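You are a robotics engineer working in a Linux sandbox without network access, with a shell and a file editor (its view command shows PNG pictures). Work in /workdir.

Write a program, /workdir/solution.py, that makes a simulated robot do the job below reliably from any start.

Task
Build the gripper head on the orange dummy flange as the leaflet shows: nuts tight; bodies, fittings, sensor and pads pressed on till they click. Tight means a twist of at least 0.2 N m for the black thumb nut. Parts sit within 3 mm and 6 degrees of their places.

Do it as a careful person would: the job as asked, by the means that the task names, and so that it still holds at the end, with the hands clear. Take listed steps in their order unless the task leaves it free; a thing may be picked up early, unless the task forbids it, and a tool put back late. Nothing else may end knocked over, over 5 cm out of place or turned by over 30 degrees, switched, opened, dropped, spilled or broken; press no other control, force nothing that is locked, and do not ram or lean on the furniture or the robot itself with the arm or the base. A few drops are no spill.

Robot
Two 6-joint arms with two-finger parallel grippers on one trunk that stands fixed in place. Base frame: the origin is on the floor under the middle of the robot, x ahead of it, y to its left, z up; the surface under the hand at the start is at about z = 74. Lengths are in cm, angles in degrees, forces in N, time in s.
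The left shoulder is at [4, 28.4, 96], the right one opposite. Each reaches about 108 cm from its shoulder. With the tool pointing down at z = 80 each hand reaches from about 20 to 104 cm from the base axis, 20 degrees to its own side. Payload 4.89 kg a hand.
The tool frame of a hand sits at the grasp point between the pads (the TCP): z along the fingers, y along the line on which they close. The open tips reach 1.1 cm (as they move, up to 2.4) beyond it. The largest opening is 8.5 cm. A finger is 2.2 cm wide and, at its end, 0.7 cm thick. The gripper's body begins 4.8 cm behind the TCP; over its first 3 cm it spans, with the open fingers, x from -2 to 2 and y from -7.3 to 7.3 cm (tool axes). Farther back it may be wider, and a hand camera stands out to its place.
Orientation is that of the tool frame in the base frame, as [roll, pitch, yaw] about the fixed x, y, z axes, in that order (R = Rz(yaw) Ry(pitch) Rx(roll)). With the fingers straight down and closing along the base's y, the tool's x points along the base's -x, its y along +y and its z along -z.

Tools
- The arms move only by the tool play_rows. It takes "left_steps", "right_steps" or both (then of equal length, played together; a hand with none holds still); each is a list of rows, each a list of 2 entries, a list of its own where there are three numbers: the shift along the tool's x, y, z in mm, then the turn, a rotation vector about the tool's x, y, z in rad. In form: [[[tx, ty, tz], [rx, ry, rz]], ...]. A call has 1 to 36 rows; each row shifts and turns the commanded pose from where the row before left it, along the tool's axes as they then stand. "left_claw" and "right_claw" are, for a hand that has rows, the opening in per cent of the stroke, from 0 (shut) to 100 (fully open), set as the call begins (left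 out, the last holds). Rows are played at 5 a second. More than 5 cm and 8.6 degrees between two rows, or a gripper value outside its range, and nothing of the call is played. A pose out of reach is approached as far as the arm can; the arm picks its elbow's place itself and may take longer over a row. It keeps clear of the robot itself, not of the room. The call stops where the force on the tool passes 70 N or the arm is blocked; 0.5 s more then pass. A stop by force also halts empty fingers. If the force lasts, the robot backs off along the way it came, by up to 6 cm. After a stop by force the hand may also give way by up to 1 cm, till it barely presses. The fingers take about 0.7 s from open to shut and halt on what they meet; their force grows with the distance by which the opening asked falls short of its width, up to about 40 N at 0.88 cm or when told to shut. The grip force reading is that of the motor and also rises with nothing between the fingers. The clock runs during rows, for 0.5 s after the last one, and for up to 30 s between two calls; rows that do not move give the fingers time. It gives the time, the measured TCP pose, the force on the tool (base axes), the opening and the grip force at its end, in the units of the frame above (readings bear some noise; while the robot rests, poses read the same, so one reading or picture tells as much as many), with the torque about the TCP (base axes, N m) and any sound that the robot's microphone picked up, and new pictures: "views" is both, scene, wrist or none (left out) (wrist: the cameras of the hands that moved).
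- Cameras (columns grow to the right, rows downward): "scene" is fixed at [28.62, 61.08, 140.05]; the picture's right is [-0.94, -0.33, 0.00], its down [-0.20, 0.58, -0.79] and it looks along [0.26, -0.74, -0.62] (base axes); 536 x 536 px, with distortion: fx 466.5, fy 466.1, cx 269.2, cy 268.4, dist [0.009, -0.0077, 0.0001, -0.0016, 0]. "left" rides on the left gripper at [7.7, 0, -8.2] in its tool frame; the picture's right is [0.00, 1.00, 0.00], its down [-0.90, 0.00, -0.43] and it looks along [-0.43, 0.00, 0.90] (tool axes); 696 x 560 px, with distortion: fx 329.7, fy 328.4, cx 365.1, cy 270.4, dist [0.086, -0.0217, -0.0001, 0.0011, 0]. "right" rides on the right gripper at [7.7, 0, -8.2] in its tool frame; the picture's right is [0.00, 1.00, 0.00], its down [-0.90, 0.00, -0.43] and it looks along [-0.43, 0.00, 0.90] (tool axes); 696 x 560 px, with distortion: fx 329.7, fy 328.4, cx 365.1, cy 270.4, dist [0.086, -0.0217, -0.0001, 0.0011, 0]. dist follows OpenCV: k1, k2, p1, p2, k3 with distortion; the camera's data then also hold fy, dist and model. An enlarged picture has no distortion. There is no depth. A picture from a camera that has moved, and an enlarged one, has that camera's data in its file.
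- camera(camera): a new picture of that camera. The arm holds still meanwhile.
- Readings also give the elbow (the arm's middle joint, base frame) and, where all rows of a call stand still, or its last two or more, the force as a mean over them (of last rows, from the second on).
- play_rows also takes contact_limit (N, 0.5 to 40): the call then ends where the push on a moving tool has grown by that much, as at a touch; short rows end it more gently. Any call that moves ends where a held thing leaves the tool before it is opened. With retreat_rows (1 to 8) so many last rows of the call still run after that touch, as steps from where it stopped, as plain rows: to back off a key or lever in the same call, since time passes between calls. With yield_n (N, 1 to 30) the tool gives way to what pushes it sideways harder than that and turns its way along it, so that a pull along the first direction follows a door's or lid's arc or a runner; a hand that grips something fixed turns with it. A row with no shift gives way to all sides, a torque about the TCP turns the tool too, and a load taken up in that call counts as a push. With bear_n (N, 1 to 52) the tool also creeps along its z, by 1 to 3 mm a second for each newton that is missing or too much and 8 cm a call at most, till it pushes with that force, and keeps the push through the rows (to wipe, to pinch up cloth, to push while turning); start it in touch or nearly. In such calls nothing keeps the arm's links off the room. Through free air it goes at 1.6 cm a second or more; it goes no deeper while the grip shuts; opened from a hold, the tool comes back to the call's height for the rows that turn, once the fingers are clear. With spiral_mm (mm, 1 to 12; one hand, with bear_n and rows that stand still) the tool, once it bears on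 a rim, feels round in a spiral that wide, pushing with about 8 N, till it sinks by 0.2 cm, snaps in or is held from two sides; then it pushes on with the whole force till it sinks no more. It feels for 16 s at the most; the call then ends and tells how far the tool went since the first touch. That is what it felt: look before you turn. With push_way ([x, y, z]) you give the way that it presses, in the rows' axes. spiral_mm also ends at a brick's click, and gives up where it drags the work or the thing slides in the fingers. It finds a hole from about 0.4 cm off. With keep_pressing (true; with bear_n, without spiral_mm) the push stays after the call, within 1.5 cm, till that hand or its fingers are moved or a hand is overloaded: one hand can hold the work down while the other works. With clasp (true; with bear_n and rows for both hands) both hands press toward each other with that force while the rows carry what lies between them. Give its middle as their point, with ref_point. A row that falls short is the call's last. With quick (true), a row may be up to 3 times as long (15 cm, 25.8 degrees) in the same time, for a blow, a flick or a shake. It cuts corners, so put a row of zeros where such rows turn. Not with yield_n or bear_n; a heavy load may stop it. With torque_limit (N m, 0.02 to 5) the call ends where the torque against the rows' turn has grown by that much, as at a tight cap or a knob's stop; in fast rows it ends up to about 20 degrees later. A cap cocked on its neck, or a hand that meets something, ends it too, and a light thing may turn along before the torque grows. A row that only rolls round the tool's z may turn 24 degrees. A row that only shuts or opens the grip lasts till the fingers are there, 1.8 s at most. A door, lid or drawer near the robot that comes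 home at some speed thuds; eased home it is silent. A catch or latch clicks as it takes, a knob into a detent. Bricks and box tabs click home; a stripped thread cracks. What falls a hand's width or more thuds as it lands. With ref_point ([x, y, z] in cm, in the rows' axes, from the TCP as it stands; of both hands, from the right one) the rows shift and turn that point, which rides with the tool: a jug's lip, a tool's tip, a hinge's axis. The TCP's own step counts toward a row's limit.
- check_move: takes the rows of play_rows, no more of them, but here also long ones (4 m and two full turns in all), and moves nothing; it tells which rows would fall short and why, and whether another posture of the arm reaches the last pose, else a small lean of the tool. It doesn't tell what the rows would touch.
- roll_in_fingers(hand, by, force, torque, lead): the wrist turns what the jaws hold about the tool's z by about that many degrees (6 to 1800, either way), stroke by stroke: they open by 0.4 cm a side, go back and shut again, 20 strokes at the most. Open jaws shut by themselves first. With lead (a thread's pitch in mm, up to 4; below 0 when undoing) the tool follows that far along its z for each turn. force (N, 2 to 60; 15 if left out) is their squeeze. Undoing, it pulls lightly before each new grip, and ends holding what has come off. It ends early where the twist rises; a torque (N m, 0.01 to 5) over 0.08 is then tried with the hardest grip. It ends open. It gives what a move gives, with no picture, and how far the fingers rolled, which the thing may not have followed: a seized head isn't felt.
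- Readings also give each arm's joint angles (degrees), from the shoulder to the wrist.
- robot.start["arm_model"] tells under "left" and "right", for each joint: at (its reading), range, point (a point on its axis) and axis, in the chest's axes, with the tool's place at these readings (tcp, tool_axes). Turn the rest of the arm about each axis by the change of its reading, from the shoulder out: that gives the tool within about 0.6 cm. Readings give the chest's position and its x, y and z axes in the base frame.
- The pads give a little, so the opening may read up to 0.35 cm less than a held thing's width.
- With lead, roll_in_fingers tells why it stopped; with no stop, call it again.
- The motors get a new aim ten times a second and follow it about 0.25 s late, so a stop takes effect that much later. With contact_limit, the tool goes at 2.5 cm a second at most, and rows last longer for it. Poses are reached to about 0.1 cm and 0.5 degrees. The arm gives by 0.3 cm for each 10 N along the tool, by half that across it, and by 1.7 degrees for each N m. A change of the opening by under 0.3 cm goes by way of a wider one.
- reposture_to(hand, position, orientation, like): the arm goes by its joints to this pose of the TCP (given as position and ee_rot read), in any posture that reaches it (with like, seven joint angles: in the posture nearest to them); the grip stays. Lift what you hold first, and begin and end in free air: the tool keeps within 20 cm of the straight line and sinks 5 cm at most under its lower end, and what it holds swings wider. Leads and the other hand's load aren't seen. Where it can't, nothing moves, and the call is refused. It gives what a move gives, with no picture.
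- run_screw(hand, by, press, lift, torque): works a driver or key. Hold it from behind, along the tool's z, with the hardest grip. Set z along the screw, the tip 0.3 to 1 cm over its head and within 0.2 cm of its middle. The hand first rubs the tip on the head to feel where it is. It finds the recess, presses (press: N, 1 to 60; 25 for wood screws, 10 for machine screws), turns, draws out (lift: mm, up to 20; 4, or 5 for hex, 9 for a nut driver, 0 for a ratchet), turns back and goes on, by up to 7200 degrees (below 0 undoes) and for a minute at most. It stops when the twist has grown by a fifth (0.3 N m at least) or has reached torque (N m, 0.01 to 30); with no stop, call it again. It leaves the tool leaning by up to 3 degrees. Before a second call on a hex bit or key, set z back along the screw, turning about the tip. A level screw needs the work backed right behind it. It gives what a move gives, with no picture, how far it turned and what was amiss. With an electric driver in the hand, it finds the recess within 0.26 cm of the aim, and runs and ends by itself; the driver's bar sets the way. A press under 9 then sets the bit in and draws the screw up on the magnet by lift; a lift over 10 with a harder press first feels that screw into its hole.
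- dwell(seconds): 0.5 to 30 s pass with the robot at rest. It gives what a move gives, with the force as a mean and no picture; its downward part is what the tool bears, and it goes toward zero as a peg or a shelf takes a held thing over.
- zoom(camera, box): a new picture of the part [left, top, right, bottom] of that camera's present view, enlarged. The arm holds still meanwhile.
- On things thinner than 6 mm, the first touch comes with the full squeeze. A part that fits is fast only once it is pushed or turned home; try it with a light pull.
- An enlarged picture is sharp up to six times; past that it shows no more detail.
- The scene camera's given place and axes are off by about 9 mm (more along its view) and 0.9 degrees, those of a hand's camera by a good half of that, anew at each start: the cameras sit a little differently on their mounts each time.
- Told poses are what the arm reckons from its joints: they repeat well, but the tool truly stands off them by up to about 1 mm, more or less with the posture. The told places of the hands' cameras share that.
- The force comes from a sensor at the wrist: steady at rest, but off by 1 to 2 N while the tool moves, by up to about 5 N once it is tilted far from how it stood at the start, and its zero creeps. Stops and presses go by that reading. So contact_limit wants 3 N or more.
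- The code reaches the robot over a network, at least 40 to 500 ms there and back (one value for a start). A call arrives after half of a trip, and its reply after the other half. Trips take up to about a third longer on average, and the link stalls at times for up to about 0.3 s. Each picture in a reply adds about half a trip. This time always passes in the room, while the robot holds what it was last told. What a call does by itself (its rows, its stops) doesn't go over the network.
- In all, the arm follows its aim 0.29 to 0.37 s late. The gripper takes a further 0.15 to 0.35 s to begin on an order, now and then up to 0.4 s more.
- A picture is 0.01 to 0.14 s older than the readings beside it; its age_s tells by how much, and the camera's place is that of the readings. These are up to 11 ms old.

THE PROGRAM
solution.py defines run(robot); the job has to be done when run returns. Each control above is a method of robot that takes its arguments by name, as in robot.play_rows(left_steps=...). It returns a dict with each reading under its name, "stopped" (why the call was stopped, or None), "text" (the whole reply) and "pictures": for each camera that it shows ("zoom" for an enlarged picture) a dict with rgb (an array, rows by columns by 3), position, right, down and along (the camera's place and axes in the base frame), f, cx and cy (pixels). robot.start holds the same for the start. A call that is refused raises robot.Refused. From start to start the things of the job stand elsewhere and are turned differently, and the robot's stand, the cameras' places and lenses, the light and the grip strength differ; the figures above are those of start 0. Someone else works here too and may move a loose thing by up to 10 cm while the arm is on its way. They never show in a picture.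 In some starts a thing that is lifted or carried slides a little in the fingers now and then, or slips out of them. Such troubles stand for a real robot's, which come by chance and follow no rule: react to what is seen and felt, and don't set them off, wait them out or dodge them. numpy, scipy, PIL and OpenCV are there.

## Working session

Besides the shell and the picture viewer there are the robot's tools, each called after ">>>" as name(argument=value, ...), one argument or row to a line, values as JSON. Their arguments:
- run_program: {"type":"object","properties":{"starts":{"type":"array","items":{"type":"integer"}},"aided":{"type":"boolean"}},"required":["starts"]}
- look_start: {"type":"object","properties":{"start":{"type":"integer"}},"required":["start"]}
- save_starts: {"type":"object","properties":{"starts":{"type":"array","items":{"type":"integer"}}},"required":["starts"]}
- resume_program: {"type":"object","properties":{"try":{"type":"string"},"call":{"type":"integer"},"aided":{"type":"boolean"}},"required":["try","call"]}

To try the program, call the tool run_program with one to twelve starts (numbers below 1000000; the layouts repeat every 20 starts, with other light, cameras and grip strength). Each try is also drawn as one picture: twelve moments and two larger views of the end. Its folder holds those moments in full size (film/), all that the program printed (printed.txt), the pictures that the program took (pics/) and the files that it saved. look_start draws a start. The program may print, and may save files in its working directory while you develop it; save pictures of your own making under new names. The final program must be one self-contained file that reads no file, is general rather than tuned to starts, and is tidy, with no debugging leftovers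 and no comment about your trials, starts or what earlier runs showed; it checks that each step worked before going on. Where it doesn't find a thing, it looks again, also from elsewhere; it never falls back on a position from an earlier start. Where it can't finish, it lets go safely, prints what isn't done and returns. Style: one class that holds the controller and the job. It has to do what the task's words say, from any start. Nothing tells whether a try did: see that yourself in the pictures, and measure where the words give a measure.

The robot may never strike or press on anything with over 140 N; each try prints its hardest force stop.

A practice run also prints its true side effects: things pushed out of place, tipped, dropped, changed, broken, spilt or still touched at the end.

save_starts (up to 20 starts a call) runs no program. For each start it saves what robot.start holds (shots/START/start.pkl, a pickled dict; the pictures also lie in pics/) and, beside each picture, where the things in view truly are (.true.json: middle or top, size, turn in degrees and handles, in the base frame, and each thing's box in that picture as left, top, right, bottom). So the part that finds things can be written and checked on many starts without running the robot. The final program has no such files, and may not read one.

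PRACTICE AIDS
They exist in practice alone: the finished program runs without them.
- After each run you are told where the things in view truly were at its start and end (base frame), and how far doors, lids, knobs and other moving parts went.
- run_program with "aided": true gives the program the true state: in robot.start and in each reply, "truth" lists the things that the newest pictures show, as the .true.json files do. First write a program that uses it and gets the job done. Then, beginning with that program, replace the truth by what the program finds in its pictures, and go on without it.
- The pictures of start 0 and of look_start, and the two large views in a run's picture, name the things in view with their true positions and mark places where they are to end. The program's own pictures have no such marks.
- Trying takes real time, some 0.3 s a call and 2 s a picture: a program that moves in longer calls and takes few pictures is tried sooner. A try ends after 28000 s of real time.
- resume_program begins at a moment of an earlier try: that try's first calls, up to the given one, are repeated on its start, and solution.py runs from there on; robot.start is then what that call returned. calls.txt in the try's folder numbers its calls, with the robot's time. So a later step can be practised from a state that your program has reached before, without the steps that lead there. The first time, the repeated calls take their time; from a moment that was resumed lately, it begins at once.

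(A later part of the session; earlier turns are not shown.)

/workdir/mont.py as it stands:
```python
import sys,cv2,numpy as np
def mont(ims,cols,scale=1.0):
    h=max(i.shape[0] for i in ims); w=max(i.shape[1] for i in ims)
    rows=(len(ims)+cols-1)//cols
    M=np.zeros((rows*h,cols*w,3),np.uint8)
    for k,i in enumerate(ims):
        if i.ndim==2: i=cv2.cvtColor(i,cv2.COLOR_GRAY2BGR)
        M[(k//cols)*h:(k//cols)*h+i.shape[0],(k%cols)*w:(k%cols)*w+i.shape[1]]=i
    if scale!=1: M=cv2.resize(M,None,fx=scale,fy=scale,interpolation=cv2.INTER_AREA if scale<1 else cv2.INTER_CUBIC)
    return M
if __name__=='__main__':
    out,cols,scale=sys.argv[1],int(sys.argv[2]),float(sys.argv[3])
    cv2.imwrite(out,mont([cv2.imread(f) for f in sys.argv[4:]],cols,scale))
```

```bash
cd /workdir && cat src/40_finder.py src/42_held.py src/45_grips.py
```

```text
# ---------------------------------------------------------------------------------- finding the parts

def resting(form, rotation, place):
    """The pose of a turned shape that rests on the level of a place, with its middle over it."""
    middle = apply(rotation, form.middle)
    return shift(*(place - [middle[0], middle[1], apply(rotation, form.corners)[:, 2].min()])) @ rotation


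def middle_of(part):
    return apply(part.pose, part.form.middle)


def is_among(thing, things):
    return any(thing is other for other in things)


def points_of(part):
    """Points all over a part, as balls of no size."""
    return np.c_[apply(part.pose, part.form.cloud), np.zeros(len(part.form.cloud))]


def ground_level(bench, point):
    x, y, _ = apply(inverse(bench), point)
    return MAT_LEVEL - (0 if MAT[0] < x < MAT[1] and MAT[2] < y < MAT[3] else MAT_THICKNESS)


def settled(part):
    """A part's pose, put straight if it is as near to one of its ways to rest as can be measured."""
    up = part.pose[2, :3]
    rest = max((rotation[2, :3] * [a, a, 1] for rotation, _ in RESTS[part.kind] for a in BOTH), key=lambda way: way @ up)
    off = np.cross(rest, up)
    if np.linalg.norm(off) * part.form.radius ** 1.5 > 0.2:
        return part.pose
    return part.pose @ twist([*part.form.middle, *off]) @ shift(*-part.form.middle)


def grounded(part, bench):
    """A part's pose, put at the table's level if it is near that."""
    pose = settled(part)
    lift = max(ground_level(bench, point) - point[2] for point in apply(pose, part.form.cloud))
    return shift(z=lift) @ pose if abs(lift) < 0.45 else pose


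def set_aside(view, thing, width):
    """Takes the edges along a thing's outline off the view's sharp edges, so that no part is made of them."""
    line = outline(view, thing.form, thing.pose)
    covered = np.zeros(view.sharp.shape, np.uint8)
    for pixel, half in zip(line.pixels, line.normals[:, ::-1] * [0.5, -0.5] * line.lengths[:, None]):
        cv2.line(covered, *np.rint([pixel - half, pixel + half]).astype(int).tolist(), 1, int(width * ground_scale(view)))
    view.sharp = view.sharp & (covered == 0)


def ground_scale(view):
    return view.focal[0] / (view.pose[2, 3] - MAT_LEVEL)


def strange_spots(view, table, things):
    """Clusters of edges over the table that lie on none of the things."""
    scale = ground_scale(view)
    free = view.valid & silhouette(view, [table], 1.5 * scale) & ~silhouette(view, things + view.screens, 0.3 * scale)
    strong = (view.sharp & free).astype(np.uint8)
    _, labels, stats, _ = cv2.connectedComponentsWithStats(strong)
    strong &= (stats[:, 2:4].max(axis=1) > 0.45 * scale)[labels]
    joined = cv2.dilate(strong, cv2.getStructuringElement(cv2.MORPH_ELLIPSE, (int(0.7 * scale),) * 2))
    count, labels = cv2.connectedComponents(joined)
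    rim = ~view.valid | silhouette(view, view.screens, 0.3 * scale)
    spots = []
    for label in range(1, count):
        cluster = labels == label
        pixels = np.argwhere(cluster & (strong > 0))[:, ::-1]
        length = len(pixels) / 2.5 / scale
        if length > 2:
            spots.append(Record(view=view, pixels=pixels, length=length, whole=not (cluster & rim).any(), free=free))
    return spots


def plan_of(spot, place, half, scale):
    """The surroundings of a spot as its camera would see them if it looked straight down."""
    view, size = spot.view, int(2 * half * scale)
    plan = Record(pose=moved_to(turn("x", 180), view.pose[:3, 3]), centre=np.zeros(2), screens=[],
                  focal=np.full(2, scale * (view.pose[2, 3] - place[2])), valid=np.ones((size, size), bool))
    plan.centre = size / 2 - project(plan, place)
    grid = np.stack(np.meshgrid(np.arange(size), np.arange(size)), axis=-1).reshape(-1, 2)
    pixels = project(view, on_level(plan, grid, place[2])).reshape(size, size, 2)
    plan.field = edge_field(sample(view.rgb, pixels)) * sample(spot.free.astype(np.float32), pixels)[..., None]
    return plan


def guesses(spot, level, kind, rests):
    """The poses in which a kind of part, resting on a level, fits a spot best, each with its merit."""
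    form = FORMS[kind]
    scale, found = float(np.clip(45 / form.radius, 7, 14)), []
    points = on_level(spot.view, spot.pixels, level + 1)
    centre, extent = (points.min(axis=0) + points.max(axis=0)) / 2, np.ptp(points, axis=0)[:2]
    colours = set(form.skin_colours) - {"steel", "black"}
    near = (spot.pixels[:, None] + np.array([[4, 0], [-4, 0], [0, 4], [0, -4]]))[:8000]
    if np.linalg.norm(extent) < 0.6 * form.radius or any(tint(sample(spot.view.rgb, near), c).sum() < 15 for c in colours):
        return []
    plan = plan_of(spot, centre, extent.max() / 2 + 1.4 * form.radius + 2, scale)
    for rotation, period in rests:
        height = apply(resting(form, rotation, np.zeros(3)), form.middle)[2]
        place = on_level(plan, project(plan, centre), level + height)[0] - height * UP
        swing = np.linalg.norm(apply(rotation, form.corners - form.middle)[:, :2], axis=1).max() * scale
        tried = []
        for yaw in period * fractions(np.radians(period) * swing, 3):
            pose = resting(form, turn("z", yaw) @ rotation, place)
            line = outline(plan, form, pose)
            pixels, length = best_shift(plan.field, line, (extent / 2 + 0.3 * form.radius) * scale)
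            way = on_level(plan, project(plan, centre) + pixels, level + height)[0] - place
            tried.append(((length - 0.25 * line.lengths.sum()) / scale, shift(*way[:2]) @ pose))
        merits = np.array([merit for merit, _ in tried])
        peaks = np.flatnonzero((merits >= np.roll(merits, 1)) & (merits >= np.roll(merits, -1)))
        found += [tried[k] for k in peaks[np.argsort(-merits[peaks])[:max(period // (90 if kind == "pad" else 180), 1)]]]
    return found


def measure(views, kind, pose, others, reach=0.3, propped=False):
    """A part fitted to the views from a rough pose, with how well they bear it out.

    A propped part may lie higher than that pose and aslant."""
    form = FORMS[kind]
    if propped:
        pose = fit(views, form, pose, [1, 1, 0.6, 15, 15, 15], (1, 0.6, 0.5, 0.4, 0.3, 0.3, 0.2), others)
    if propped and kind == "beam":
        pose = max((pose @ shift(x) for x in np.arange(-6, 6.1, 0.3)), key=lambda tried: edge_length(views, form, tried, others))
        pose = fit(views, form, pose, [1, 1, 0.6, 15, 15, 15], (0.5, 0.4, 0.3, 0.2), others)
    tilt = 8 / form.radius ** 1.5
    pose = fit(views, form, pose, [1, 1, 0.1, tilt, tilt, 10], (reach, 0.3, 0.2, 0.15, 0.15), others)
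    match = agreement(views, form, pose, others, 0.1 * (len(views) > 1))
    coloured = bool(set(form.skin_colours) - {"steel", "black"})
    sure = min(match.edges, match.colours) > 0.5 and match.edges + match.explained > 1.42 - 0.3 * coloured and match.merit > 2
    return Record(kind=kind, form=form, pose=pose, match=match, sure=sure)


def is_possible(part, table, things):
    """Whether a part is over the table and cuts into nothing."""
    below = apply(inverse(table.pose), [middle_of(part)]) * [1, 1, 0] - UP
    return outside(table.form, below)[0] < 0.1 and clearance(points_of(part), things) > -0.35


def levels_under(spot, table, supports):
    """The heights of the table and of the flat tops on which what a spot shows may lie."""
    levels = {ground_level(table.pose, on_level(spot.view, spot.pixels.mean(axis=0), MAT_LEVEL + 1)[0])}
    for thing in supports:
        for piece in thing.form.pieces:
            top = apply(thing.pose, piece.top[0])[2]
            below = on_level(spot.view, spot.pixels[::5], top + 0.7) - 0.75 * UP
            if np.ptp(piece.top[:, 1]) > 2 and (outside(thing.form, apply(inverse(thing.pose), below)) < 0).any():
                levels.add(round(top, 1))
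    return levels


def candidates(spot, views, kinds, rests, level, things, propped):
    """The parts that could be what a spot shows, fitted to all the views from the best guesses."""
    found = [(merit, kind, pose) for kind in kinds for merit, pose in guesses(spot, level, kind, RESTS[kind][rests])]
    for merit, kind, pose in sorted(found, key=lambda entry: -entry[0])[:7]:
        rough = measure([spot.view], kind, pose, things) if merit > 0 else None
        if rough and rough.match.colours > 0.4 and (rough.match.merit > -1 or kind in FLAT and rough.match.edges > 0.45):
            for aslant in {False, propped}:
                part = measure(views, kind, rough.pose, things, propped=aslant)
                DEBUG(None, [part])
                if kind == "beam" and part.sure:
                    part = max(part, measure(views, kind, part.pose @ BEAM_OVER, things), key=lambda one: one.match.merit)
                yield part


def identify(spot, views, kinds, table, things, supports):
    """The part that explains a spot best, or None.  Lying poses are tried when no upright one is convincing."""
    best = None
    for rests, level in itertools.product((slice(0, 1), slice(1, None)), sorted(levels_under(spot, table, supports))):
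        for part in candidates(spot, views, kinds, rests, level, things, bool(supports)):
            if part.sure and is_possible(part, table, things) and (not best or part.match.merit > best.match.merit):
                best = part
        if best and best.match.explained > 0.88 and (not supports or best.kind in FLAT and best.match.edges > 0.88):
            break
    return best


def find_parts(views, bench, things, wanted, supports=()):
    """Those of the wanted kinds of part that the views show besides the things that are known.

    They are sought on the table and on the supports, which are some of the things."""
    wanted = list(wanted)
    parts, tried, table = [], set(), Record(form=TABLE_TOP, pose=bench)
    covers = [thing for thing in things if not is_among(thing, supports)]
    for view, thing in itertools.product(views, [table, *supports]):
        set_aside(view, thing, 0.5 if thing is table else 0.35)
    spots = [strange_spots(view, table, covers) for view in views]
    while True:
        fresh = [spot for some in spots for spot in some if (id(spot.view), spot.pixels.tobytes()) not in tried]
        if not fresh or not wanted:
            return parts
        spot = max(fresh, key=lambda spot: spot.length * (1 if spot.whole else 0.15))
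        tried.add((id(spot.view), spot.pixels.tobytes()))
        part = identify(spot, views, sorted(set(wanted)), table, things + parts, supports)
        DEBUG(spot, part)
        if part:
            parts.append(part)
            wanted.remove(part.kind)
            spots = [strange_spots(view, table, covers + parts) if silhouette(view, [part], 0).any() else some
                     for view, some in zip(views, spots)]


def snugness(view, form, pose):
    """The length of a shape's outline that lies right on edges, less a toll for all of it."""
    line = outline(view, form, pose)
    if len(line.index) < 8:
        return 0.0
    misses, clearness = nearest_edges(view, line, 4)
    return line.lengths @ (np.sqrt(clearness) * np.exp(-(misses / 2.5) ** 2) - 0.3)


def fit_held(view, kind, pose, spread, reach):
    """A part fitted between the finger pads, which leave it free to slide along them and to turn about y."""
    form = FORMS[kind]
    fitted = fit([view], form, pose, spread, (reach, reach / 2, 0.1, 0.06), frame=view.tool @ shift(z=1.5))
    if kind in HEXAGONAL:
        spin = max((turn("z", yaw) for yaw in range(-30, 30, 5)), key=lambda tried: snugness(view, form, fitted @ tried))
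        fitted = fit([view], form, pose @ spin, spread, (reach, reach / 2, 0.1, 0.06), frame=view.tool @ shift(z=1.5))
    match = agreement([view], form, fitted)
    return Record(kind=kind, form=form, pose=fitted, match=match, score=match.edges + match.explained, slid=False)


def find_held(view, kind, grip):
    """A part in the fingers: near to how it was gripped, unless the view shows clearly that it has slid."""
    expected, pivot = view.tool @ grip, view.tool @ shift(z=1.5)
    found = [fit_held(view, kind, expected, [0.12, 0.05, 0.06, 0.4, 0.4, 0.6], 0.3)]
    if found[0].score > 1.8:
        return found[0]
    for down, aside, tilt in itertools.product((0, -0.45, 0.45, 0.9, 1.35, 1.8), (0, -0.45, 0.45), (0, -10, 10)):
        start = shift(z=-down) @ pivot @ shift(aside) @ turn("y", tilt) @ inverse(pivot) @ expected
        part = fit_held(view, kind, start, [0.2, 0.05, 0.25, 0.4, 4, 0.6], 0.4)
        slide = middle_of(part) - apply(expected, part.form.middle)
        tilted = lean(inverse(expected) @ part.pose)
        part.score -= 0.15 + 0.3 * min(np.hypot(*slide[:2]), 0.6) + 0.08 * abs(slide[2]) + 0.01 * min(tilted, 10)
        part.slid = True
        found.append(part)
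    return max(found, key=lambda part: part.score)


# ------------------------------------------------------------------------------------ grips and seats

ROUND = ("nut", "fitting", "sensor")
SLENDER = ("fitting", "sensor", "jaw")
CLICKING = ("body", "fitting", "sensor", "pad")
FLAT = ("plate", "beam")
PUSH = 4.0
MAKESHIFT = 70  # a grip that costs this much will do to lay a part aside, but not to put it on

# For each kind: its widths across y and x where it is held, the heights at which it may be held (best first),
# and how far the finger tips go past that place.
HOLDS = {
    "plate": ((4.8,), (0.4,), 0.25),
    "beam": ((3.62,), (0.7,), 0.45),
    "nut": ((2.56,), (0.96,), 0.6),
    "body": ((5.38, 3.97), (1.7, 2.4), 1.1),
    "fitting": ((1.58,), (2.95,), 1.15),
    "sensor": ((1.3,), (4.2, 5.2, 3.2, 2.1), 1.6),
    "jaw": ((0.8, 1.6), (3.4, 4.0), 1.3),
    "pad": ((1.5, 2.3), (1.1, 1.8), 0.75),
}


def holds_of(kind):
    """The places at which a kind of part can be held, as frames in it, with their widths and what speaks against each.

    A part that lies badly may also be held end to end or, if it is flat, off its middle or by an edge."""
    form, (widths, heights, _) = FORMS[kind], HOLDS[kind]
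    holds = [(shift(z=height) @ turn("z", 90 * quarter), width, 8 * rank + 3 * (kind == "jaw") * quarter)
             for quarter, width in enumerate(widths) for rank, height in enumerate(heights)]
    if kind not in FLAT:
        return holds + [(shift(*form.middle) @ turn("x", 90), 2 * form.middle[2], 25)]
    for side in BOTH:
        holds += [(shift(side * share * form.radius, 0, heights[0]), widths[0], MAKESHIFT + 60 * share)
                  for share in (0.25, 0.45)]
        holds.append((shift(0, side * (widths[0] / 2 - 1), heights[0]) @ turn("x", 90), 2 * heights[0], MAKESHIFT))
    return holds


def grip_table(rows):
    """Grips as columns: the tool's pose in the part's frame and the width when it holds the part, the same two
    as it comes in, and the cost."""
    return Record(**dict(zip(("tools", "widths", "approaches", "spans", "costs"), map(np.array, zip(*rows)))))


@functools.lru_cache(maxsize=None)
def grips_of(kind):
    """The ways to hold a kind of part with the finger pads flat on it."""
    depth, rows = HOLDS[kind][2], []
    for frame, width, cost in holds_of(kind):
        fingers = hand_balls(width + 0.16)
        for tilt, short, aside in itertools.product(range(-180, 180, 15), (0, 0.3, 0.6, 0.9, 1.15, 1.4),
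                                                    (0, -0.55, 0.55, -0.85, 0.85)):
            if depth - short > 0.1:
                tool = frame @ TOOL_DOWN @ turn("y", tilt) @ shift(aside, 0, depth - short - tip_reach(width))
                balls = carried(tool[None], fingers)[0]
                if (outside(FORMS[kind], balls[:, :3]) > balls[:, 3]).all():
                    rows.append((tool, width, tool, width, cost + 12 * short + 26 * aside ** 2))
    return grip_table(rows)


@functools.lru_cache(maxsize=None)
def askew_grips(kind):
    """Makeshift grips for which the hand comes in askew, so that the fingers have to span more than the width."""
    rows = []
    for (frame, width, cost), tilt, roll, yaw, deeper in itertools.product(
            holds_of(kind), range(-180, 180, 15), range(-30, 31, 10), (0, -20, 20), (-0.6, -0.3, 0, 0.5, 1)):
        square = frame @ TOOL_DOWN @ turn("y", tilt) @ shift(z=HOLDS[kind][2])
        tips = square @ turn("x", roll) @ turn("z", yaw) @ shift(z=deeper)
        x, y, z = apply(inverse(tips), FORMS[kind].cloud).T
        met, held, far = (y[(np.abs(x) < half) & (z < depth)] for half, depth in ((1.2, 0.05), (1.2, -0.35), (4, -4.5)))
        if (roll or yaw) and len(held) and not len(far) and max(np.ptp(met) - 0.3, 0.85 * width) < np.ptp(held) < 7:
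            span = np.ceil(4 * np.ptp(met)) / 4
            rows.append((square @ shift(z=deeper - tip_reach(width)), width,
                         tips @ shift(0, (met.min() + met.max()) / 2, -tip_reach(span)), span,
                         MAKESHIFT + cost % MAKESHIFT + abs(roll) + abs(yaw) + 30 * (1 - deeper)))
    return grip_table(rows)


def some_of(table, chosen):
    return Record(**{name: values[chosen] for name, values in vars(table).items()})


def joined(tables):
    return Record(**{name: np.concatenate([getattr(table, name) for table in tables]) for name in vars(tables[0])})


def grips_under(kind, cost):
    return some_of(grips_of(kind), grips_of(kind).costs < cost)


def alike(kind, pose):
    """The poses in which a part fills the same room as in this one."""
    if kind in ROUND and is_lying(pose):
        pose = pose @ turn("z", np.degrees(np.arctan2(pose[2, 1], pose[2, 0])))
    step = 15 if kind in ROUND and not is_lying(pose) else 180
    return np.array([pose @ turn("z", yaw) for yaw in range(0, 360, step)])


def leaflet_seats():
    """The parts' places in the bench frame, in the leaflet's order, with what each sits on and how deep."""
    def seat(kind, host, depth, x, y, z):
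        return Record(kind=kind, form=FORMS[kind], host=host, depth=depth, place=shift(x, y, z) @ turn("z", 90))

    flange = Record(kind="flange", form=FLANGE, place=np.eye(4))
    plate = seat("plate", flange, STUD_TOP - DISC_TOP, 0, 0, DISC_TOP)
    beam = seat("beam", flange, STUD_TOP - PLATE_TOP, 0, 0, PLATE_TOP)
    nuts = [seat("nut", flange, STUD_TOP - BEAM_TOP, 0, side * STUD, BEAM_TOP) for side in BOTH]
    bodies = [seat("body", beam, 0.91, 0, side * POST, BEAM_TOP) for side in BOTH]
    fittings = [seat("fitting", beam, 1.0, 0, side * PORT, BEAM_TOP - 1) for side in BOTH]
    sensor = seat("sensor", beam, 1.0, 0, 0, BEAM_TOP - 1)
    jaws = [seat("jaw", body, 1.41, *(body.place[:3, 3] + [side * SLOT, 0, 1.57])) for body in bodies for side in (1, -1)]
    pads = [seat("pad", jaw, 1.8, *(jaw.place[:3, 3] + 2.8 * UP)) for jaw in jaws]
    return [plate, beam, *nuts, *bodies, *fittings, sensor, *jaws, *pads]


def cheapest(plans):
    return min((plan for plan in plans if plan and np.isfinite(plan.cost)), key=lambda plan: plan.cost, default=None)


def nearest_alike(kind, pose, near):
    """Of the poses in which a part fills the same room, the one that is turned least from another."""
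    yaw = heading(inverse(pose) @ near)
    return pose @ turn("z", yaw if kind in ROUND else 180 * round(yaw / 180))


def pushes(part):
    """Ways to push a part along with the finger tips: where they meet it, their direction, and where it ends."""
    points = apply(part.pose, part.form.cloud) - middle_of(part)
    gyration = np.mean(points[:, :2] ** 2) * 1.5
    for yaw, aside in itertools.product(range(0, 360, 30), (0, -0.7, 0.7) if part.form.radius > 3 else (0,)):
        way, across = turn("z", yaw)[:3, :2].T
        met = points[np.abs(points @ across - aside * (points @ across).max()) < 0.5]
        point = middle_of(part) + way * (met @ way).min() + across * aside * (points @ across).max()
        moved = Record(kind=part.kind, form=part.form, pose=part.pose)
        for _ in range(20):
            middle = middle_of(moved)
            swing = np.cross(UP, apply(moved.pose @ inverse(part.pose), point) - middle)
            step = np.linalg.solve(np.eye(3) + np.outer(swing, swing) / gyration, way * PUSH / 20)
            moved.pose = twist([*(middle + step), 0, 0, swing @ step / gyration]) @ shift(*-middle) @ moved.pose
        yield Record(point=point, way=way, moved=moved)
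```

```bash
cd /workdir && cat src/20_models.py; cat dev.py
```

```text
# ---------------------------------------------------------------------------------- the bench and parts
# The bench frame lies on the mat under the flange's middle: x away from the robot, y along the flange.
# A part's frame lies in the middle of its underside, with z up as it is mounted.

MAT_LEVEL = 74.2
MAT_THICKNESS = 0.2
MAT = (-25.3, 10.68, -41.97, 38.48)
TABLE = (-26.94, 32.78, -42.9, 100.0)
STUD, STUD_TOP, POST, PORT, SLOT = 2.8, 8.37, 12.2, 7.4, 1.6
DISC_TOP, PLATE_TOP, BEAM_TOP = 4.5, 5.32, 6.72
NUT_LEAD = 0.17  # a little more than the thread's pitch, so that the nut is pushed on lightly
BOTH = (-1, 1)


def region(x0, x1, y0, y1, z0, z1):
    return block(x1 - x0, y1 - y0, z0, z1, None, (x0 + x1) / 2, (y0 + y1) / 2)


def pin(diameter, z0, z1, tip, x=0.0, y=0.0):
    return [rod(diameter, z0, z1 - 0.13, "steel", x, y, 12), rod(diameter, z1 - 0.13, z1, "steel", x, y, 12, tip)]


def bore(diameter, height, x=0.0):
    """The two mouths of a hole that goes right through."""
    return [circle(diameter, height, x), circle(diameter, 0, x)[::-1]]


FLANGE = shape(
    [block(7.97, 30.94, 0, 0.87, "orange"), rod(5.24, 0.87, 3.61, "black", sides=28),
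     rod(7.79, 3.61, DISC_TOP, "steel", sides=48)]
    + [rod(2.14, 0.87, 5.27, "black", y=side * POST) for side in BOTH]
    + [piece for side in BOTH for piece in pin(0.6, DISC_TOP, STUD_TOP, 0.4, y=side * STUD)],
    [circle(0.87, 1.0, a * 2.9, b * 14.3, 12) for a in BOTH for b in BOTH], 0.3)
RACKS = shape(
    [block(3.2, 14, 0, 1.5, None, -6, -27.5), block(3.6, 17, 0, 1.5, None, 3, -27.5)],
    [circle(0.9, 1.5, -6, -27.5 + 5 * k) for k in (-1, 0, 1)]
    + [rectangle(0.95, 1.74, 1.5, 3, -27.5 + 4.5 * k) for k in (-1.5, -0.5, 0.5, 1.5)], 0.4)
LEAFLET = shape([solid(rectangle(17, 42, 0, 20.25, -7), rectangle(0.3, 42, 25.5, 28.5, -7), None),
                 region(11.75, 31.1, -28, 14, -0.2, 0)], step=0.6)
LEAFLET_RANGE = shape([solid(rectangle(20, 54, 0, 20.7, -6), rectangle(2, 54, 25.5, 28.5, -6), None)], step=60)
MACHINE = shape([region(-5.7, 20.5, 39.9, 70, -0.2, 13), region(-7, -5.7, 41.6, 54, 4.5, 9),
                 region(-1.4, 19, 41.6, 62.5, 13, 23), region(0.6, 19, 41.6, 48, 23, 38)], step=3)
WALL = shape([region(-120, 120, -80, -48, -74, 150)], step=60)
TABLE_TOP = shape([region(*TABLE, -8, -MAT_THICKNESS), region(*MAT, -MAT_THICKNESS, 0)], step=0.5)

FORMS = {
    "plate": shape([block(8.4, 4.8, 0, 0.8, "brown")], bore(0.68, 0.8, -STUD) + bore(0.68, 0.8, STUD)),
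    "beam": shape(
        [block(30, 3.62, 0, 1.38, "steel")]
        + [piece for side in BOTH for off in (-1.1, 1.1) for piece in pin(0.5, 1.38, 2.29, 0.3, side * POST + off)],
        [mouth for x in (-PORT, -STUD, 0, STUD, PORT) for mouth in bore(0.67 if abs(x) == STUD else 0.79, 1.38, x)], 0.25),
    "nut": shape([rod(1.6, 0, 0.45, "black"), rod(2.42, 0.45, 1.47, "black", sides=32)], bore(0.66, 1.47), 0.15),
    "body": shape(
        [block(3.97, 5.38, 0, 2.98, "black")],
        [rectangle(1.74, 0.93, 2.98, 0, side * SLOT) for side in BOTH] + [circle(0.58, 0, 1.1 * side)[::-1] for side in BOTH]
        + [apply(turn("z", yaw) @ turn("y", 90), mark) for yaw in (0, 180)
           for mark in (rectangle(0.62, 5.04, 2, -2.31), circle(0.6, 2, -1, -1.7, 12), circle(0.6, 2, -1, 1.7, 12))], 0.17),
    "fitting": shape(
        [rod(0.8, 0, 1, "steel", sides=16), rod(1.73, 1, 1.58, "steel", sides=6), rod(1.39, 1.58, 2.36, "steel"),
         rod(1.58, 2.36, 3.63, "blue"), rod(1.58, 3.63, 3.76, "blue", tip=1.35)], [circle(0.62, 3.76, sides=12)], 0.15),
    "sensor": shape(
        [rod(0.8, 0, 1, "steel", sides=16), rod(1.84, 1, 1.27, "steel", sides=6), rod(1.19, 1.27, 3.01, "steel"),
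         rod(1.32, 3.01, 6.02, "yellow"), rod(1.32, 6.02, 6.12, "yellow", tip=1.12)], step=0.15),
    "jaw": shape(
        [block(1.6, 0.8, 0, 1.38, "steel"), block(2.19, 1.29, 1.38, 1.9, "steel"), block(1.6, 0.8, 1.9, 4.41, "steel"),
         solid(rectangle(1.6, 0.8, 4.41), rectangle(1.37, 0.57, 4.54), "steel")], step=0.15),
    "pad": shape(
        [solid(rectangle(2.16, 1.36, 0), rectangle(2.3, 1.5, 0.07), "orange"), block(2.3, 1.5, 0.07, 2.11, "orange"),
         solid(rectangle(2.3, 1.5, 2.11), rectangle(2.16, 1.36, 2.18), "orange")], [rectangle(1.7, 0.9, 0)[::-1]], 0.15),
}

BEAM_OVER = shift(z=1.38) @ turn("x", 180)
HEXAGONAL = ("fitting", "sensor")
BROAD = [FLANGE, RACKS, FORMS["plate"], FORMS["beam"], FORMS["body"]]

# How each kind can rest or lean, upright first, and after how many degrees round the vertical it then looks the same.
RESTS = {kind: [(turn(axis, degrees), period) for axis, degrees, period in rests] for kind, rests in {
    "plate": [("x", 0, 180), ("x", 25, 360), ("x", 55, 360), ("y", 25, 360)],
    "beam": [("x", 0, 180), ("x", 45, 360), ("x", 90, 360), ("x", 151, 360)],
    "nut": [("x", 0, 1), ("x", 180, 1), ("x", 90, 360), ("x", 48, 360)],
    "body": [("x", 0, 180), ("x", 180, 180), ("x", 90, 360), ("y", 90, 360)],
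    "fitting": [("x", 0, 60), ("x", 180, 60), ("x", 89, 360)],
    "sensor": [("x", 0, 60), ("x", 91.5, 360)],
    "jaw": [("x", 0, 180), ("x", 95.7, 360), ("y", 96.8, 360)],
    "pad": [("x", 0, 180), ("x", 180, 180), ("x", 90, 360), ("y", 90, 360)],
}.items()}


# ------------------------------------------------------------------------------------ the hand and arm

STROKE = 8.5
TOOL_DOWN = turn("y", 180)
CAMERA_MOUNT = shift(7.67, 0, -8.1) @ turn("z", 90) @ turn("x", -25.5)
STAND = shape([region(-30, 17, -56, 56, 0, 80)], step=60)


def tip_reach(gap):
    """How far the finger tips stand beyond the TCP at an opening; the fingers swing on links."""
    return float(np.sqrt(5.75 ** 2 - (gap / 2 - 0.57) ** 2) - 3.3)


def hand_shape(gap):
    """The hand as its own camera sees it, a little larger than it is."""
    tip, pieces = tip_reach(gap), [block(5, 15, -12, -5.8)]
    for side in BOTH:
        inner = gap / 2 - 0.06
        pieces += [solid(rectangle(2.5, 2.0, tip - 4, 0, side * (inner + 1.0)),
                         rectangle(2.5, 1.1, tip + 0.15, 0, side * (inner + 0.55)), None),
                   block(4.2, 4.2, -9, tip - 3.7, y=side * (inner + 1.8))]
    return shape(pieces, step=5)


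def hand_balls(gap):
    """The hand as balls (x, y, z, radius) in the tool frame; the pads are points on their faces."""
    tip, half = tip_reach(gap), gap / 2
    finger = [(x, half + y, tip - z, 0) for x in np.linspace(-1.1, 1.1, 5) for y in (0, 0.75)
              for z in (0, 0.5, 1.1, 1.8, 2.7, 3.6)]
    finger += [(x, half + y, tip - z, 0.6) for x in (-0.4, 0.4) for y, z in ((0.65, 2.2), (0.8, 3.2))]
    finger += [(x, half + y, tip - z, 0.75) for x in (-1.25, 0, 1.25) for y, z in ((0.8, 4.5), (1.7, 4.7), (2.5, 5.1))]
    finger += [(x, half / 2 + 1, tip / 2 - 6.1, 1) for x in (-1, 1)]
    finger += [(0, half / 2 + 4.2, tip - 7.3, 1.4), (0, 5.8, 1.8 * tip - 10.7, 1.4), (0, 2.5, -8.6, 2.5)]
    body = [(0, 0, -10.3, 4.1), (0, 0, -13.5, 4.4), (0, 0, -17, 4.4), (0, 0, -21, 4.4), (0, 0, -26.2, 4.4),
            (8.3, 0, -9.4, 2.4), (5.5, 0, -11, 1.6)]
    return np.vstack([finger, np.array(finger) * [1, -1, 1, 1], body])


def arm_of(start, hand):
    """The lengths of an arm, from the robot's model of it."""
    model = start["arm_model"][hand]
    points = np.array(model["point"]) @ np.array(start["chest axes"]) + start["chest position"]
    across = np.array(model["axis"][1]) @ np.array(start["chest axes"])
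    offsets = (points - points[0]) @ across
    flat = points - offsets[:, None] * across
    tcp = np.array(model["tcp"]) @ np.array(start["chest axes"]) + start["chest position"]
    pointing = np.array(model["tool_axes"])[2] @ np.array(start["chest axes"])
    length = abs((tcp - points[5]) @ pointing)
    return Record(base=points[0], upper=np.linalg.norm(flat[3] - flat[0]), fore=np.linalg.norm(flat[4] - flat[3]),
                  shoulder=offsets[1], offset=offsets[5], hand=length,
                  wrist=np.linalg.norm(tcp - length * pointing - points[5]))


def postures(arm, tools):
    """For a stack of tool poses: whether the arm reaches them, its links as balls, and the wrist's angles."""
    pointing = tools[:, :3, 2]
    centre = tools[:, :3, 3] - arm.hand * pointing
    offset = centre - arm.base
    radius = np.maximum(np.hypot(offset[:, 0], offset[:, 1]), 20)
    swing = np.arctan2(offset[:, 1], offset[:, 0]) - np.arcsin(arm.offset / radius)
    ahead = np.c_[np.cos(swing), np.sin(swing), 0 * swing]
    across = np.cross(UP, ahead)
    link = unit(np.cross(pointing, across))
    wrist = centre - arm.wrist * link - arm.offset * across
    out, up = np.einsum("ij,ij->i", wrist - arm.base, ahead), wrist[:, 2] - arm.base[2]
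    cosine = (out ** 2 + up ** 2 - arm.upper ** 2 - arm.fore ** 2) / (2 * arm.upper * arm.fore)
    bend = np.arccos(np.clip(cosine, -1, 1))
    rise = np.arctan2(up, out) + np.arctan2(arm.fore * np.sin(bend), arm.upper + arm.fore * np.cos(bend))
    elbow = arm.base + arm.upper * (np.cos(rise)[:, None] * ahead + np.sin(rise)[:, None] * UP)
    spin = np.degrees(np.arctan2(-np.einsum("ij,ij->i", tools[:, :3, 1], link),
                                 -np.einsum("ij,ij->i", tools[:, :3, 0], link)))
    reached = ((bend > np.radians(16)) & (bend < np.radians(153)) & (np.abs(spin) < 168) & (out > 8)
               & (np.abs(np.einsum("ij,ij->i", pointing, across)) < 0.88) & (rise < np.radians(175)))
    inward = np.sign(arm.offset) * across
    links = [(elbow + (wrist - elbow) * t, 4.0) for t in np.linspace(0, 1, 9)]
    links += [(wrist + k * inward, 4.2) for k in (-2, 3, 8, 12.5)]
    links += [(centre - k * link, 4.2) for k in (0, 4, 8, 12)]
    links += [(elbow + k * inward, 5.8) for k in (2, 8, 14)]
    links += [(arm.base + arm.shoulder * across + (elbow - arm.base) * t, 5.5) for t in np.linspace(0, 0.9, 7)]
    links += [(arm.base + 0 * elbow + k * UP, 6.5) for k in (-12, -6, 1)]
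    balls = np.stack([np.c_[place, np.full(len(tools), size)] for place, size in links], axis=1)
    return Record(reached=reached, balls=balls, spin=spin, swing=np.degrees(swing), bend=np.degrees(bend))


def carried(tools, balls):
    """Balls given in the tool frame, placed at each of the tool poses."""
    centres = balls[:, :3] @ tools[:, :3, :3].transpose(0, 2, 1) + tools[:, None, :3, 3]
    return np.concatenate([centres, np.broadcast_to(balls[:, 3:], centres.shape[:2] + (1,))], axis=2)


def balls_apart(some, others):
    """For each row, the least gap between two sets of balls."""
    centres = np.linalg.norm(some[:, :, None, :3] - others[:, None, :, :3], axis=3)
    return (centres - some[:, :, None, 3] - others[:, None, :, 3]).min(axis=(1, 2))


def clearance(balls, things, most=3.0):
    """For each row of balls, how near it comes to any of the things."""
    flat = balls.reshape(-1, 4)
    free = np.full(len(flat), float(most))
    x, y, z, radius = np.ascontiguousarray(flat.T)
    reach = radius + most
    for thing in things:
        corners = apply(thing.pose, thing.form.corners)
        low, high = corners.min(0), corners.max(0)
        near = np.flatnonzero((z - reach < high[2]) & (y + reach > low[1]) & (y - reach < high[1]))
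        near = near[(x[near] + reach[near] > low[0]) & (x[near] - reach[near] < high[0])]
        for chunk in np.array_split(near, 1 + len(near) // 20000) if len(near) else ():
            gaps = outside(thing.form, apply(inverse(thing.pose), flat[chunk, :3])) - radius[chunk]
            free[chunk] = np.minimum(free[chunk], gaps)
    return free.reshape(balls.shape[:-1]).min(axis=-1)


def tool_pose(position, yaw=0.0, tilt=(0.0, 0.0)):
    """The tool pointing down, turned by yaw and then tilted by a level rotation vector."""
    return twist([*position, *np.radians(tilt), 0]) @ turn("z", yaw) @ TOOL_DOWN


def drawn_back(tools, length):
    """Tool poses moved back along their fingers."""
    return tools @ shift(z=-length)


def raised(tools, length):
    """Tool poses moved up as steeply as they can go along their finger pads."""
    moved = tools.copy()
    moved[..., :3, 3] += length * unit(UP - tools[..., :3, 1] * tools[..., 2:3, 1])
    return moved


def tool_numbers(arm, tool):
    """Position, yaw and tilt of a tool pose; the yaw counts whole turns as the wrist does."""
    axis = np.cross(-UP, tool[:3, 2])
    tilt = unit(axis)[:2] * np.arccos(np.clip(-tool[2, 2], -1, 1))
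    yaw = heading(inverse(twist([0, 0, 0, *tilt, 0])) @ tool @ TOOL_DOWN)
    posture = postures(arm, tool[None])
    yaw += 360 * round((posture.swing[0] + posture.spin[0] - yaw) / 360)
    return np.r_[tool[:3, 3], yaw, np.degrees(tilt)]


def sweep(start, end, step=1.5, degrees=5.0):
    """The tool poses on the way between two sets of tool numbers, the first left out."""
    way = end - start
    count = int(np.ceil(max(np.linalg.norm(way[:3]) / step, np.linalg.norm(way[3:]) / degrees, 1)))
    return np.array([tool_pose(q[:3], q[3], q[4:]) for q in start + way * np.arange(1, count + 1)[:, None] / count])
import pickle,glob,os,sys,json,time
SRC=''.join(open(f).read() for f in sorted(glob.glob('/workdir/'+os.environ.get('SRC','src')+'/*.py'))); open('/tmp/all.py','w').write(SRC); exec(compile(SRC,'/tmp/all.py','exec'))
from mont import mont
np.set_printoptions(precision=3,suppress=True,linewidth=200)
def L(n): return pickle.load(open('/workdir/runs/'+n+'.pkl','rb'))
def draw(view,things,scale=1,crop=None,col=(255,0,255),base=None):
    im=np.clip(view.rgb[...,::-1],0,255).astype(np.uint8).copy() if base is None else base
    if scale!=1 and base is None: im=cv2.resize(im,None,fx=scale,fy=scale,interpolation=2)
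    for t in things:
        try: o=outline(view,t.form,t.pose,[x for x in things if x is not t])
        except Exception as e: continue
        for p in o.pixels: cv2.circle(im,tuple(np.rint(((p+.5)*scale-.5)*16).astype(int).tolist()),12,col,-1,cv2.LINE_AA,4)
    return im
def load_log(d):
    log=pickle.load(open(f'{d}/log.pk','rb'))
    for e in log: e['pic']['rgb']=cv2.imdecode(e['pic']['rgb'],1)
    return log
def mkview(e,corr=np.eye(4)):
    tool=told_camera(e['pic'])@inverse(CAMERA_MOUNT)
    v=view_of(e['pic'],corr,[Record(form=hand_shape(e['gap']),pose=tool)]); v.tool=tool; v.hand=e['hand']; v.tag=e['tag']; return v
KN={'brown adapter plate':'plate','gripper beam':'beam','steel jaw':'jaw','black thumb nut':'nut','black gripper body':'body','blue air fitting':'fitting','orange finger pad':'pad'}
def truth(s): return [(KN.get(t['name'],t['name']),np.array(t['centre']),t['yaw'],t['tilt']) for t in json.load(open(f'/workdir/shots/{s%20}/pics/000_scene.true.json'))['things']]
def DEBUG(*a): pass
def survey(d):
    cal=pickle.load(open('/workdir/cal.pk','rb'))[d]; log=load_log(d)
    V=[mkview(e,cal[e['hand']][1]) for e in log if e['tag']=='survey']
    bs=[cal[h][0] for h in HANDS]
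    bench=shift(*np.mean([b[:2,3] for b in bs],0),MAT_LEVEL)@turn('z',np.mean([heading(b) for b in bs]))
    return V,bench,[Record(form=f,pose=pickle.load(open('/workdir/leaf.pk','rb'))[d] if f is LEAFLET else bench) for f in (FLANGE,RACKS,LEAFLET,MACHINE)]
def show(v,form,pose,others=(),size=260,label=''):
    line=outline(v,form,pose,others); c=project(v,apply(pose,form.middle)); sc=pixels_per_cm(v,apply(pose,form.middle)); r=min(form.radius,5)*sc*1.15; k=size/2/r
    M=np.array([[k,0,size/2-k*c[0]],[0,k,size/2-k*c[1]]]); im=cv2.warpAffine(np.clip(v.rgb[...,::-1],0,255).astype(np.uint8),M,(size,size),flags=2)
    if len(line.index)>7:
        slack=1+.025*sc; m,cl=nearest_edges(v,line,1.5*slack); f=np.sqrt(cl)*np.exp(-(m/slack)**4)
        for p,q in zip(line.pixels@M[:,:2].T+M[:,2],f): cv2.circle(im,tuple(np.rint(p*16).astype(int).tolist()),14,(0,int(255*q),int(255*(1-q))),-1,cv2.LINE_AA,4)
    cv2.putText(im,label,(3,14),0,.5,(0,255,255),1); return im
def offline_job(d):
    s=int(d.split('start')[1]); st=pickle.load(open(f'/workdir/shots/{s%20}/start.pkl','rb'))
    job=GripperHeadJob(Record(start=st)); cal=pickle.load(open('/workdir/cal.pk','rb'))[d]
    m=np.mean([cal[h][0] for h in HANDS],0); job.bench=shift(*m[:2,3],MAT_LEVEL)@turn('z',heading(m)); job.flanges={h:cal[h][0] for h in HANDS}
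    job.leaflet=Record(form=LEAFLET,pose=pickle.load(open('/workdir/leaf.pk','rb'))[d]); job.choose_rests()
    job.loose=[Record(kind=k,form=FORMS[k],pose=p) for k,p in pickle.load(open(d+'/parts.pk','rb'))]
    return job
def slope(T): return 180-lean(T)

_x=open('/workdir/x_log.py').read(); exec(_x[_x.index('NAMED ='):_x.index('def save_state')])
def NOTE(*a): pass
def PLAN(*a): pass
def rdir(a): return glob.glob('/workdir/runs/'+a.replace('_','_start'))[0]
def state_job(a,n):
    d=rdir(a); s=int(d.split('start')[1]); job=GripperHeadJob(Record(start=pickle.load(open(f'/workdir/shots/{s%20}/start.pkl','rb'))))
    job.__dict__.update(Loader(open(f'{d}/state{n}.pk','rb')).load()); return job
def run_views(a,numbers):
    d=rdir(a); log=pickle.load(open(d+'/log.pk','rb')); N=pickle.load(open(d+'/notes.pk','rb')); out=[]
    for k in numbers:
        e=log[k]; v=mkview(dict(e,pic=dict(e['pic'],rgb=cv2.imdecode(e['pic']['rgb'],1))),N['corr'][e['hand']]); v.truth=e.get('truth'); v.number=k; out.append(v)
    return out
def P(*a): print(*a)
def fm(v,n=2): return np.round(v,n)

def sh(seat,pl): return pl and f'{pl.part.kind} {pl.hand} cost {pl.cost:.0f} w {pl.width}/{pl.span} slopes {180 - lean(pl.take):.0f},{180 - lean(pl.put):.0f} grip {fm(inverse(pl.grip)[:3,3],1)}' + (f' DETOUR {fm(middle_of(pl.goal),0)} lean {lean(pl.goal.pose):.0f}' if pl.goal is not seat else '')
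def chain(job,steps=5):
    seat=job.open_seats()[0]
    for i in range(steps):
        t=time.time(); pl=job.choose(seat)
        if not pl:
            pl=cheapest(job.plan_push(part,p) for part in job.loose if part.kind==seat.kind for p in pushes(part))
            print('     push',pl and (round(pl.cost),fm(pl.start[:3,3],1),fm(pl.end[:3,3],1),round(slope(pl.start))),f'{time.time()-t:.0f}s',flush=True); return
        print('    ',sh(seat,pl),f'{time.time()-t:.0f}s',flush=True)
        if pl.goal is seat: return
        job.forget(pl.part); job.loose.append(pl.goal)
        if pl.goal.kind in FLAT and lean(pl.goal.pose)<60: pl.goal.pose=resting(pl.goal.form,turn('z',heading(pl.goal.pose)),np.r_[middle_of(pl.goal)[:2],MAT_LEVEL])
```

```bash
cd /workdir && sed -n '/^14[0-9] /,$p' runs/017_start106/log.txt | grep -v '^[0-9]* [0-9]*s [lr]  step=[0-9]* claw=100' | cut -c1-190 | head -120
```

```text
140 335s r  step=13 claw=63.76 [50.4 -15.1 84.5] F[-0.3 0.5 0.4] g5.42  
    * take beam v48 d [-0.04 -0.02 -0.03] r [0.0 0.1 -0.0] e 0.97 x 1.00 c 1.00 L 76
142 336s r  step=1 [50.5 -15.1 84.5] F[-0.3 0.2 0.1] g5.42  
143 340s r  cont=5 step=16 [50.5 -15.1 77.2] F[0.0 0.6 0.6] g5.42  
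144 341s r  step=1 claw=0.0 [50.5 -15.1 77.1] F[0.8 0.1 0.5] g3.59  
145 345s r  cont=20 step=8 [50.4 -15.0 84.6] F[-0.1 0.1 -4.3] g3.59  
146 346s r  step=2 [54.3 -14.1 86.1] F[-0.2 0.0 -3.8] g3.59  
147 348s r  step=4 claw=71.65 [62.1 -12.0 89.0] F[-0.8 0.4 0.1] g6.08  heard: thud
148 349s r  step=3 [62.0 -12.0 89.0] F[-0.3 0.7 0.0] g6.08  
149 350s r  step=2 [62.0 -12.0 92.0] F[-0.1 0.2 0.3] g6.08  
150 352s r  step=1 claw=0.0 [62.0 -12.0 92.0] F[0.0 0.4 0.0] g0.00  
   PROVOKED beam 2 6 [-0.0 0.0 17.8]
!! the part slipped out of the fingers
151 354s r  cont=20 step=5 [62.0 -12.0 96.1] F[-0.6 0.2 0.0] g0.00  
    * done beam v51 d [-0.08 -0.02 0.06] r [0.6 0.2 0.4] e 0.10 x 0.14 c 0.39 L 285
    * done beam v51 d [-0.12 -0.15 -0.35] r [-0.4 -1.3 0.1] e 0.15 x 0.24 c 0.43 L 292
    * done beam v51 d [-0.02 -0.34 -0.82] r [0.3 -1.3 0.5] e 0.15 x 0.27 c 0.45 L 292
    * done beam v51 d [0.14 -0.51 -1.48] r [1.0 -3.6 1.9] e 0.31 x 0.41 c 0.51 L 295
    * done beam v51 d [0.16 -0.54 -1.52] r [1.5 -4.3 2.4] e 0.32 x 0.43 c 0.51 L 298
    * done beam v51 d [0.19 -0.64 -1.71] r [-0.1 1.9 -0.2] e 0.25 x 0.37 c 0.53 L 342
    * done beam v51 d [0.32 -0.82 -2.27] r [0.3 0.9 -0.3] e 0.21 x 0.22 c 0.57 L 318
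   forgot fitting [54.35 -21.40 76.08] 0.12
   forgot nut [54.10 -10.56 74.94] 0.28
180 425s r  step=14 [36.0 -32.1 108.0] F[0.1 0.3 -0.3] g8.46  
    * found beam v66 at [35.8 -39.8 76.5] lean 90 e 0.81 x 1.00 c 1.00 L 111
189 469s l  step=9 [36.0 32.0 108.0] F[1.7 0.2 -0.1] g8.50  
== 219 beam beam lean 90 right cost 547 w 1.4 slopes 15,47 from [35.8 -39.8 76.5] DETOUR
220 533s r  step=16 claw=37.65 [36.3 -37.4 86.3] F[0.2 1.2 -0.1] g3.20  
    * take beam v82 d [0.09 0.36 0.19] r [-0.0 0.0 0.0] e 0.83 x 0.97 c 1.00 L 67
222 534s r  step=1 [35.9 -37.6 86.3] F[0.0 1.0 -0.4] g3.20  
223 537s r  cont=5 step=15 [35.9 -39.5 79.0] F[-0.2 0.9 0.3] g3.20  
224 539s r  step=1 claw=0.0 [35.9 -39.5 79.1] F[0.2 1.2 0.3] g0.00  
225 540s r  step=1 claw=37.65 [35.9 -39.5 79.1] F[0.0 0.8 0.2] g3.20  
!! the fingers did not close on the part
226 543s r  cont=20 step=7 [35.9 -39.5 85.2] F[-0.1 1.1 -0.7] g3.20  
    * found nut v85 at [56.4 -11.3 75.3] lean 48 e 0.52 x 0.90 c 1.00 L 20
249 604s r  step=14 [36.1 -32.1 107.9] F[-0.1 1.2 0.1] g8.46  
   forgot nut [56.36 -11.31 75.29] 0.22
    * found beam v97 at [35.8 -37.7 76.5] lean 90 e 0.84 x 1.00 c 1.00 L 115
258 649s l  step=9 [36.1 31.9 108.0] F[0.3 -0.1 0.5] g8.50  
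== 288 beam beam lean 90 right cost 552 w 1.4 slopes 15,47 from [35.8 -37.7 76.5] DETOUR
289 711s r  step=16 claw=37.65 [36.3 -35.3 86.8] F[-0.1 0.8 -0.4] g3.16  
    * take beam v113 d [-0.21 0.33 0.10] r [-0.0 0.0 0.0] e 0.85 x 1.00 c 1.00 L 69
291 712s r  step=1 [35.9 -35.1 86.6] F[0.4 0.6 0.1] g3.16  
292 716s r  cont=5 step=16 [35.9 -37.0 79.4] F[-0.1 0.9 0.0] g3.16  
293 717s r  step=1 claw=0.0 [35.9 -37.0 79.4] F[0.2 0.8 -0.4] g0.00  
294 719s r  step=1 claw=37.65 [35.9 -37.0 79.4] F[-0.2 0.5 -0.3] g3.20  
!! the fingers did not close on the part
295 722s r  cont=20 step=6 [35.9 -37.0 85.2] F[0.3 0.8 -0.8] g3.20  
    * found nut v116 at [56.4 -11.0 75.3] lean 48 e 0.55 x 0.92 c 1.00 L 19
318 784s r  step=14 [36.0 -32.0 107.8] F[-0.1 1.2 -0.2] g8.50  
   forgot nut [56.39 -11.00 75.29] 0.21
    * found beam v128 at [35.9 17.6 76.0] lean 90 e 0.72 x 0.99 c 1.00 L 106
327 828s l  step=9 [36.1 32.0 108.0] F[0.1 -0.2 0.2] g8.50  
== 357 beam beam lean 90 right cost 534 w 1.4 slopes 0,45 from [35.9 17.6 76.0] DETOUR
358 898s r  step=14 claw=37.65 [36.4 17.6 86.4] F[-0.4 0.5 -0.2] g3.16  
    * take beam v144 d [-0.08 0.34 0.21] r [0.0 -0.0 0.2] e 0.76 x 0.96 c 1.00 L 62
360 899s r  step=1 [36.1 17.7 86.1] F[-0.1 0.7 0.2] g3.16  
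361 902s r  cont=5 step=16 [36.1 17.7 78.7] F[-0.3 0.3 0.2] g3.16  
362 904s r  step=1 claw=0.0 [36.1 17.7 78.7] F[-0.2 0.7 0.5] g0.00  
363 905s r  step=1 claw=37.65 [36.1 17.7 78.7] F[-0.4 0.8 1.0] g3.20  
!! the fingers did not close on the part
364 909s r  cont=20 step=7 [36.1 17.7 85.2] F[-0.2 0.7 0.1] g3.20  
369 918s r  step=16 [35.6 -32.0 108.0] F[-0.4 1.0 -0.2] g8.50  
    * found beam v147 at [55.3 -13.3 75.8] lean 145 e 0.79 x 0.65 c 1.00 L 84
372 952s l  step=5 [36.1 32.0 108.0] F[1.4 0.4 -0.6] g8.50  
389 976s r  step=14 [35.8 -32.0 107.8] F[0.0 0.5 -0.1] g8.50  
    * found nut v159 at [57.4 -21.5 74.2] lean 95 e 0.67 x 0.95 c 0.73 L 18
398 1004s l  step=9 [35.9 31.9 108.1] F[-0.2 0.6 -0.3] g8.50  
   forgot nut [57.35 -21.46 74.22] 0.33
    * found nut v168 at [57.4 -22.1 74.4] lean 99 e 0.58 x 0.95 c 0.72 L 14
== 428 beam beam lean 145 right cost 586 w 1.4 slopes 45,45 from [55.3 -13.3 75.8] DETOUR
429 1065s r  step=15 claw=32.35 [48.7 -12.8 83.0] F[-0.2 2.3 1.5] g2.81  
    * take beam v175 d [0.02 0.07 0.06] r [-0.0 -0.1 -0.1] e 0.83 x 0.35 c 1.00 L 61
!! the part is not where it was
431 1068s r  cont=20 step=5 [45.9 -12.8 85.8] F[-0.2 2.1 1.3] g2.81  
   forgot nut [57.44 -22.09 74.35] 0.37
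454 1131s r  step=14 [36.0 -32.1 108.0] F[-0.1 0.8 0.0] g8.46  
    * found beam v190 at [35.8 -37.7 76.5] lean 90 e 0.84 x 0.99 c 1.00 L 116
463 1175s l  step=9 [36.2 32.0 108.0] F[0.6 0.4 0.3] g8.50  
== 493 beam beam lean 90 right cost 576 w 1.4 slopes 18,47 from [35.8 -37.7 76.5] DETOUR
494 1238s r  step=17 claw=44.71 [37.8 -39.9 85.8] F[-0.2 0.0 0.2] g3.78  
    * take beam v206 d [0.01 -0.27 -0.01] r [0.3 -0.2 1.2] e 0.20 x 0.30 c 1.00 L 63
!! the part is not where it was
496 1240s r  cont=20 step=5 [38.4 -39.9 89.8] F[-0.2 0.3 -0.2] g3.78  
    * found beam v209 at [55.0 -13.3 75.3] lean 29 e 0.58 x 0.89 c 1.00 L 221
519 1297s r  step=14 [36.0 -32.1 107.9] F[-0.4 0.9 0.1] g8.50  
   forgot beam [55.04 -13.30 75.28] 0.19
528 1341s l  step=9 [36.1 31.9 108.0] F[0.6 0.6 1.0] g8.50  
    * done beam v239 d [-0.08 -0.02 0.06] r [0.5 0.8 0.2] e 0.10 x 0.12 c 0.39 L 286
    * done beam v239 d [-0.10 -0.14 -0.37] r [-0.2 -1.0 0.5] e 0.13 x 0.20 c 0.43 L 292
    * done beam v239 d [-0.04 -0.33 -0.84] r [0.4 -1.5 0.7] e 0.16 x 0.30 c 0.46 L 292
    * done beam v239 d [0.13 -0.52 -1.45] r [1.1 -4.2 2.2] e 0.32 x 0.43 c 0.51 L 296
    * done beam v239 d [0.15 -0.56 -1.48] r [1.4 -4.4 2.4] e 0.32 x 0.42 c 0.50 L 297
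    * done beam v239 d [0.18 -0.61 -1.68] r [-0.1 1.6 -0.1] e 0.25 x 0.38 c 0.53 L 339
    * done beam v239 d [0.32 -0.84 -2.31] r [-0.3 1.1 -0.7] e 0.19 x 0.21 c 0.57 L 337
== 564 beam None
!! no such part is found
Traceback (most recent call last):
  File "solution.py", line 1992, in build
    step(seat)
    ~~~~^^^^^^
  File "solution.py", line 1984, in advance
    raise Setback("the part cannot be reached" if parts else "no such part is found")
<run_path>.Setback: no such part is found

During handling of the above exception, another exception occurred:

Traceback (most recent call last):
  File "solution.py", line 2121, in run
    job.run()
    ~~~~~~~^^
  File "solution.py", line 2028, in run
    self.build(seat, self.advance)
    ~~~~~~~~~~^^^^^^^^^^^^^^^^^^^^
  File "solution.py", line 2116, in limited
    build(seat, step)
    ~~~~~^^^^^^^^^^^^
  File "solution.py", line 1995, in build
    P("!!", setback)
```

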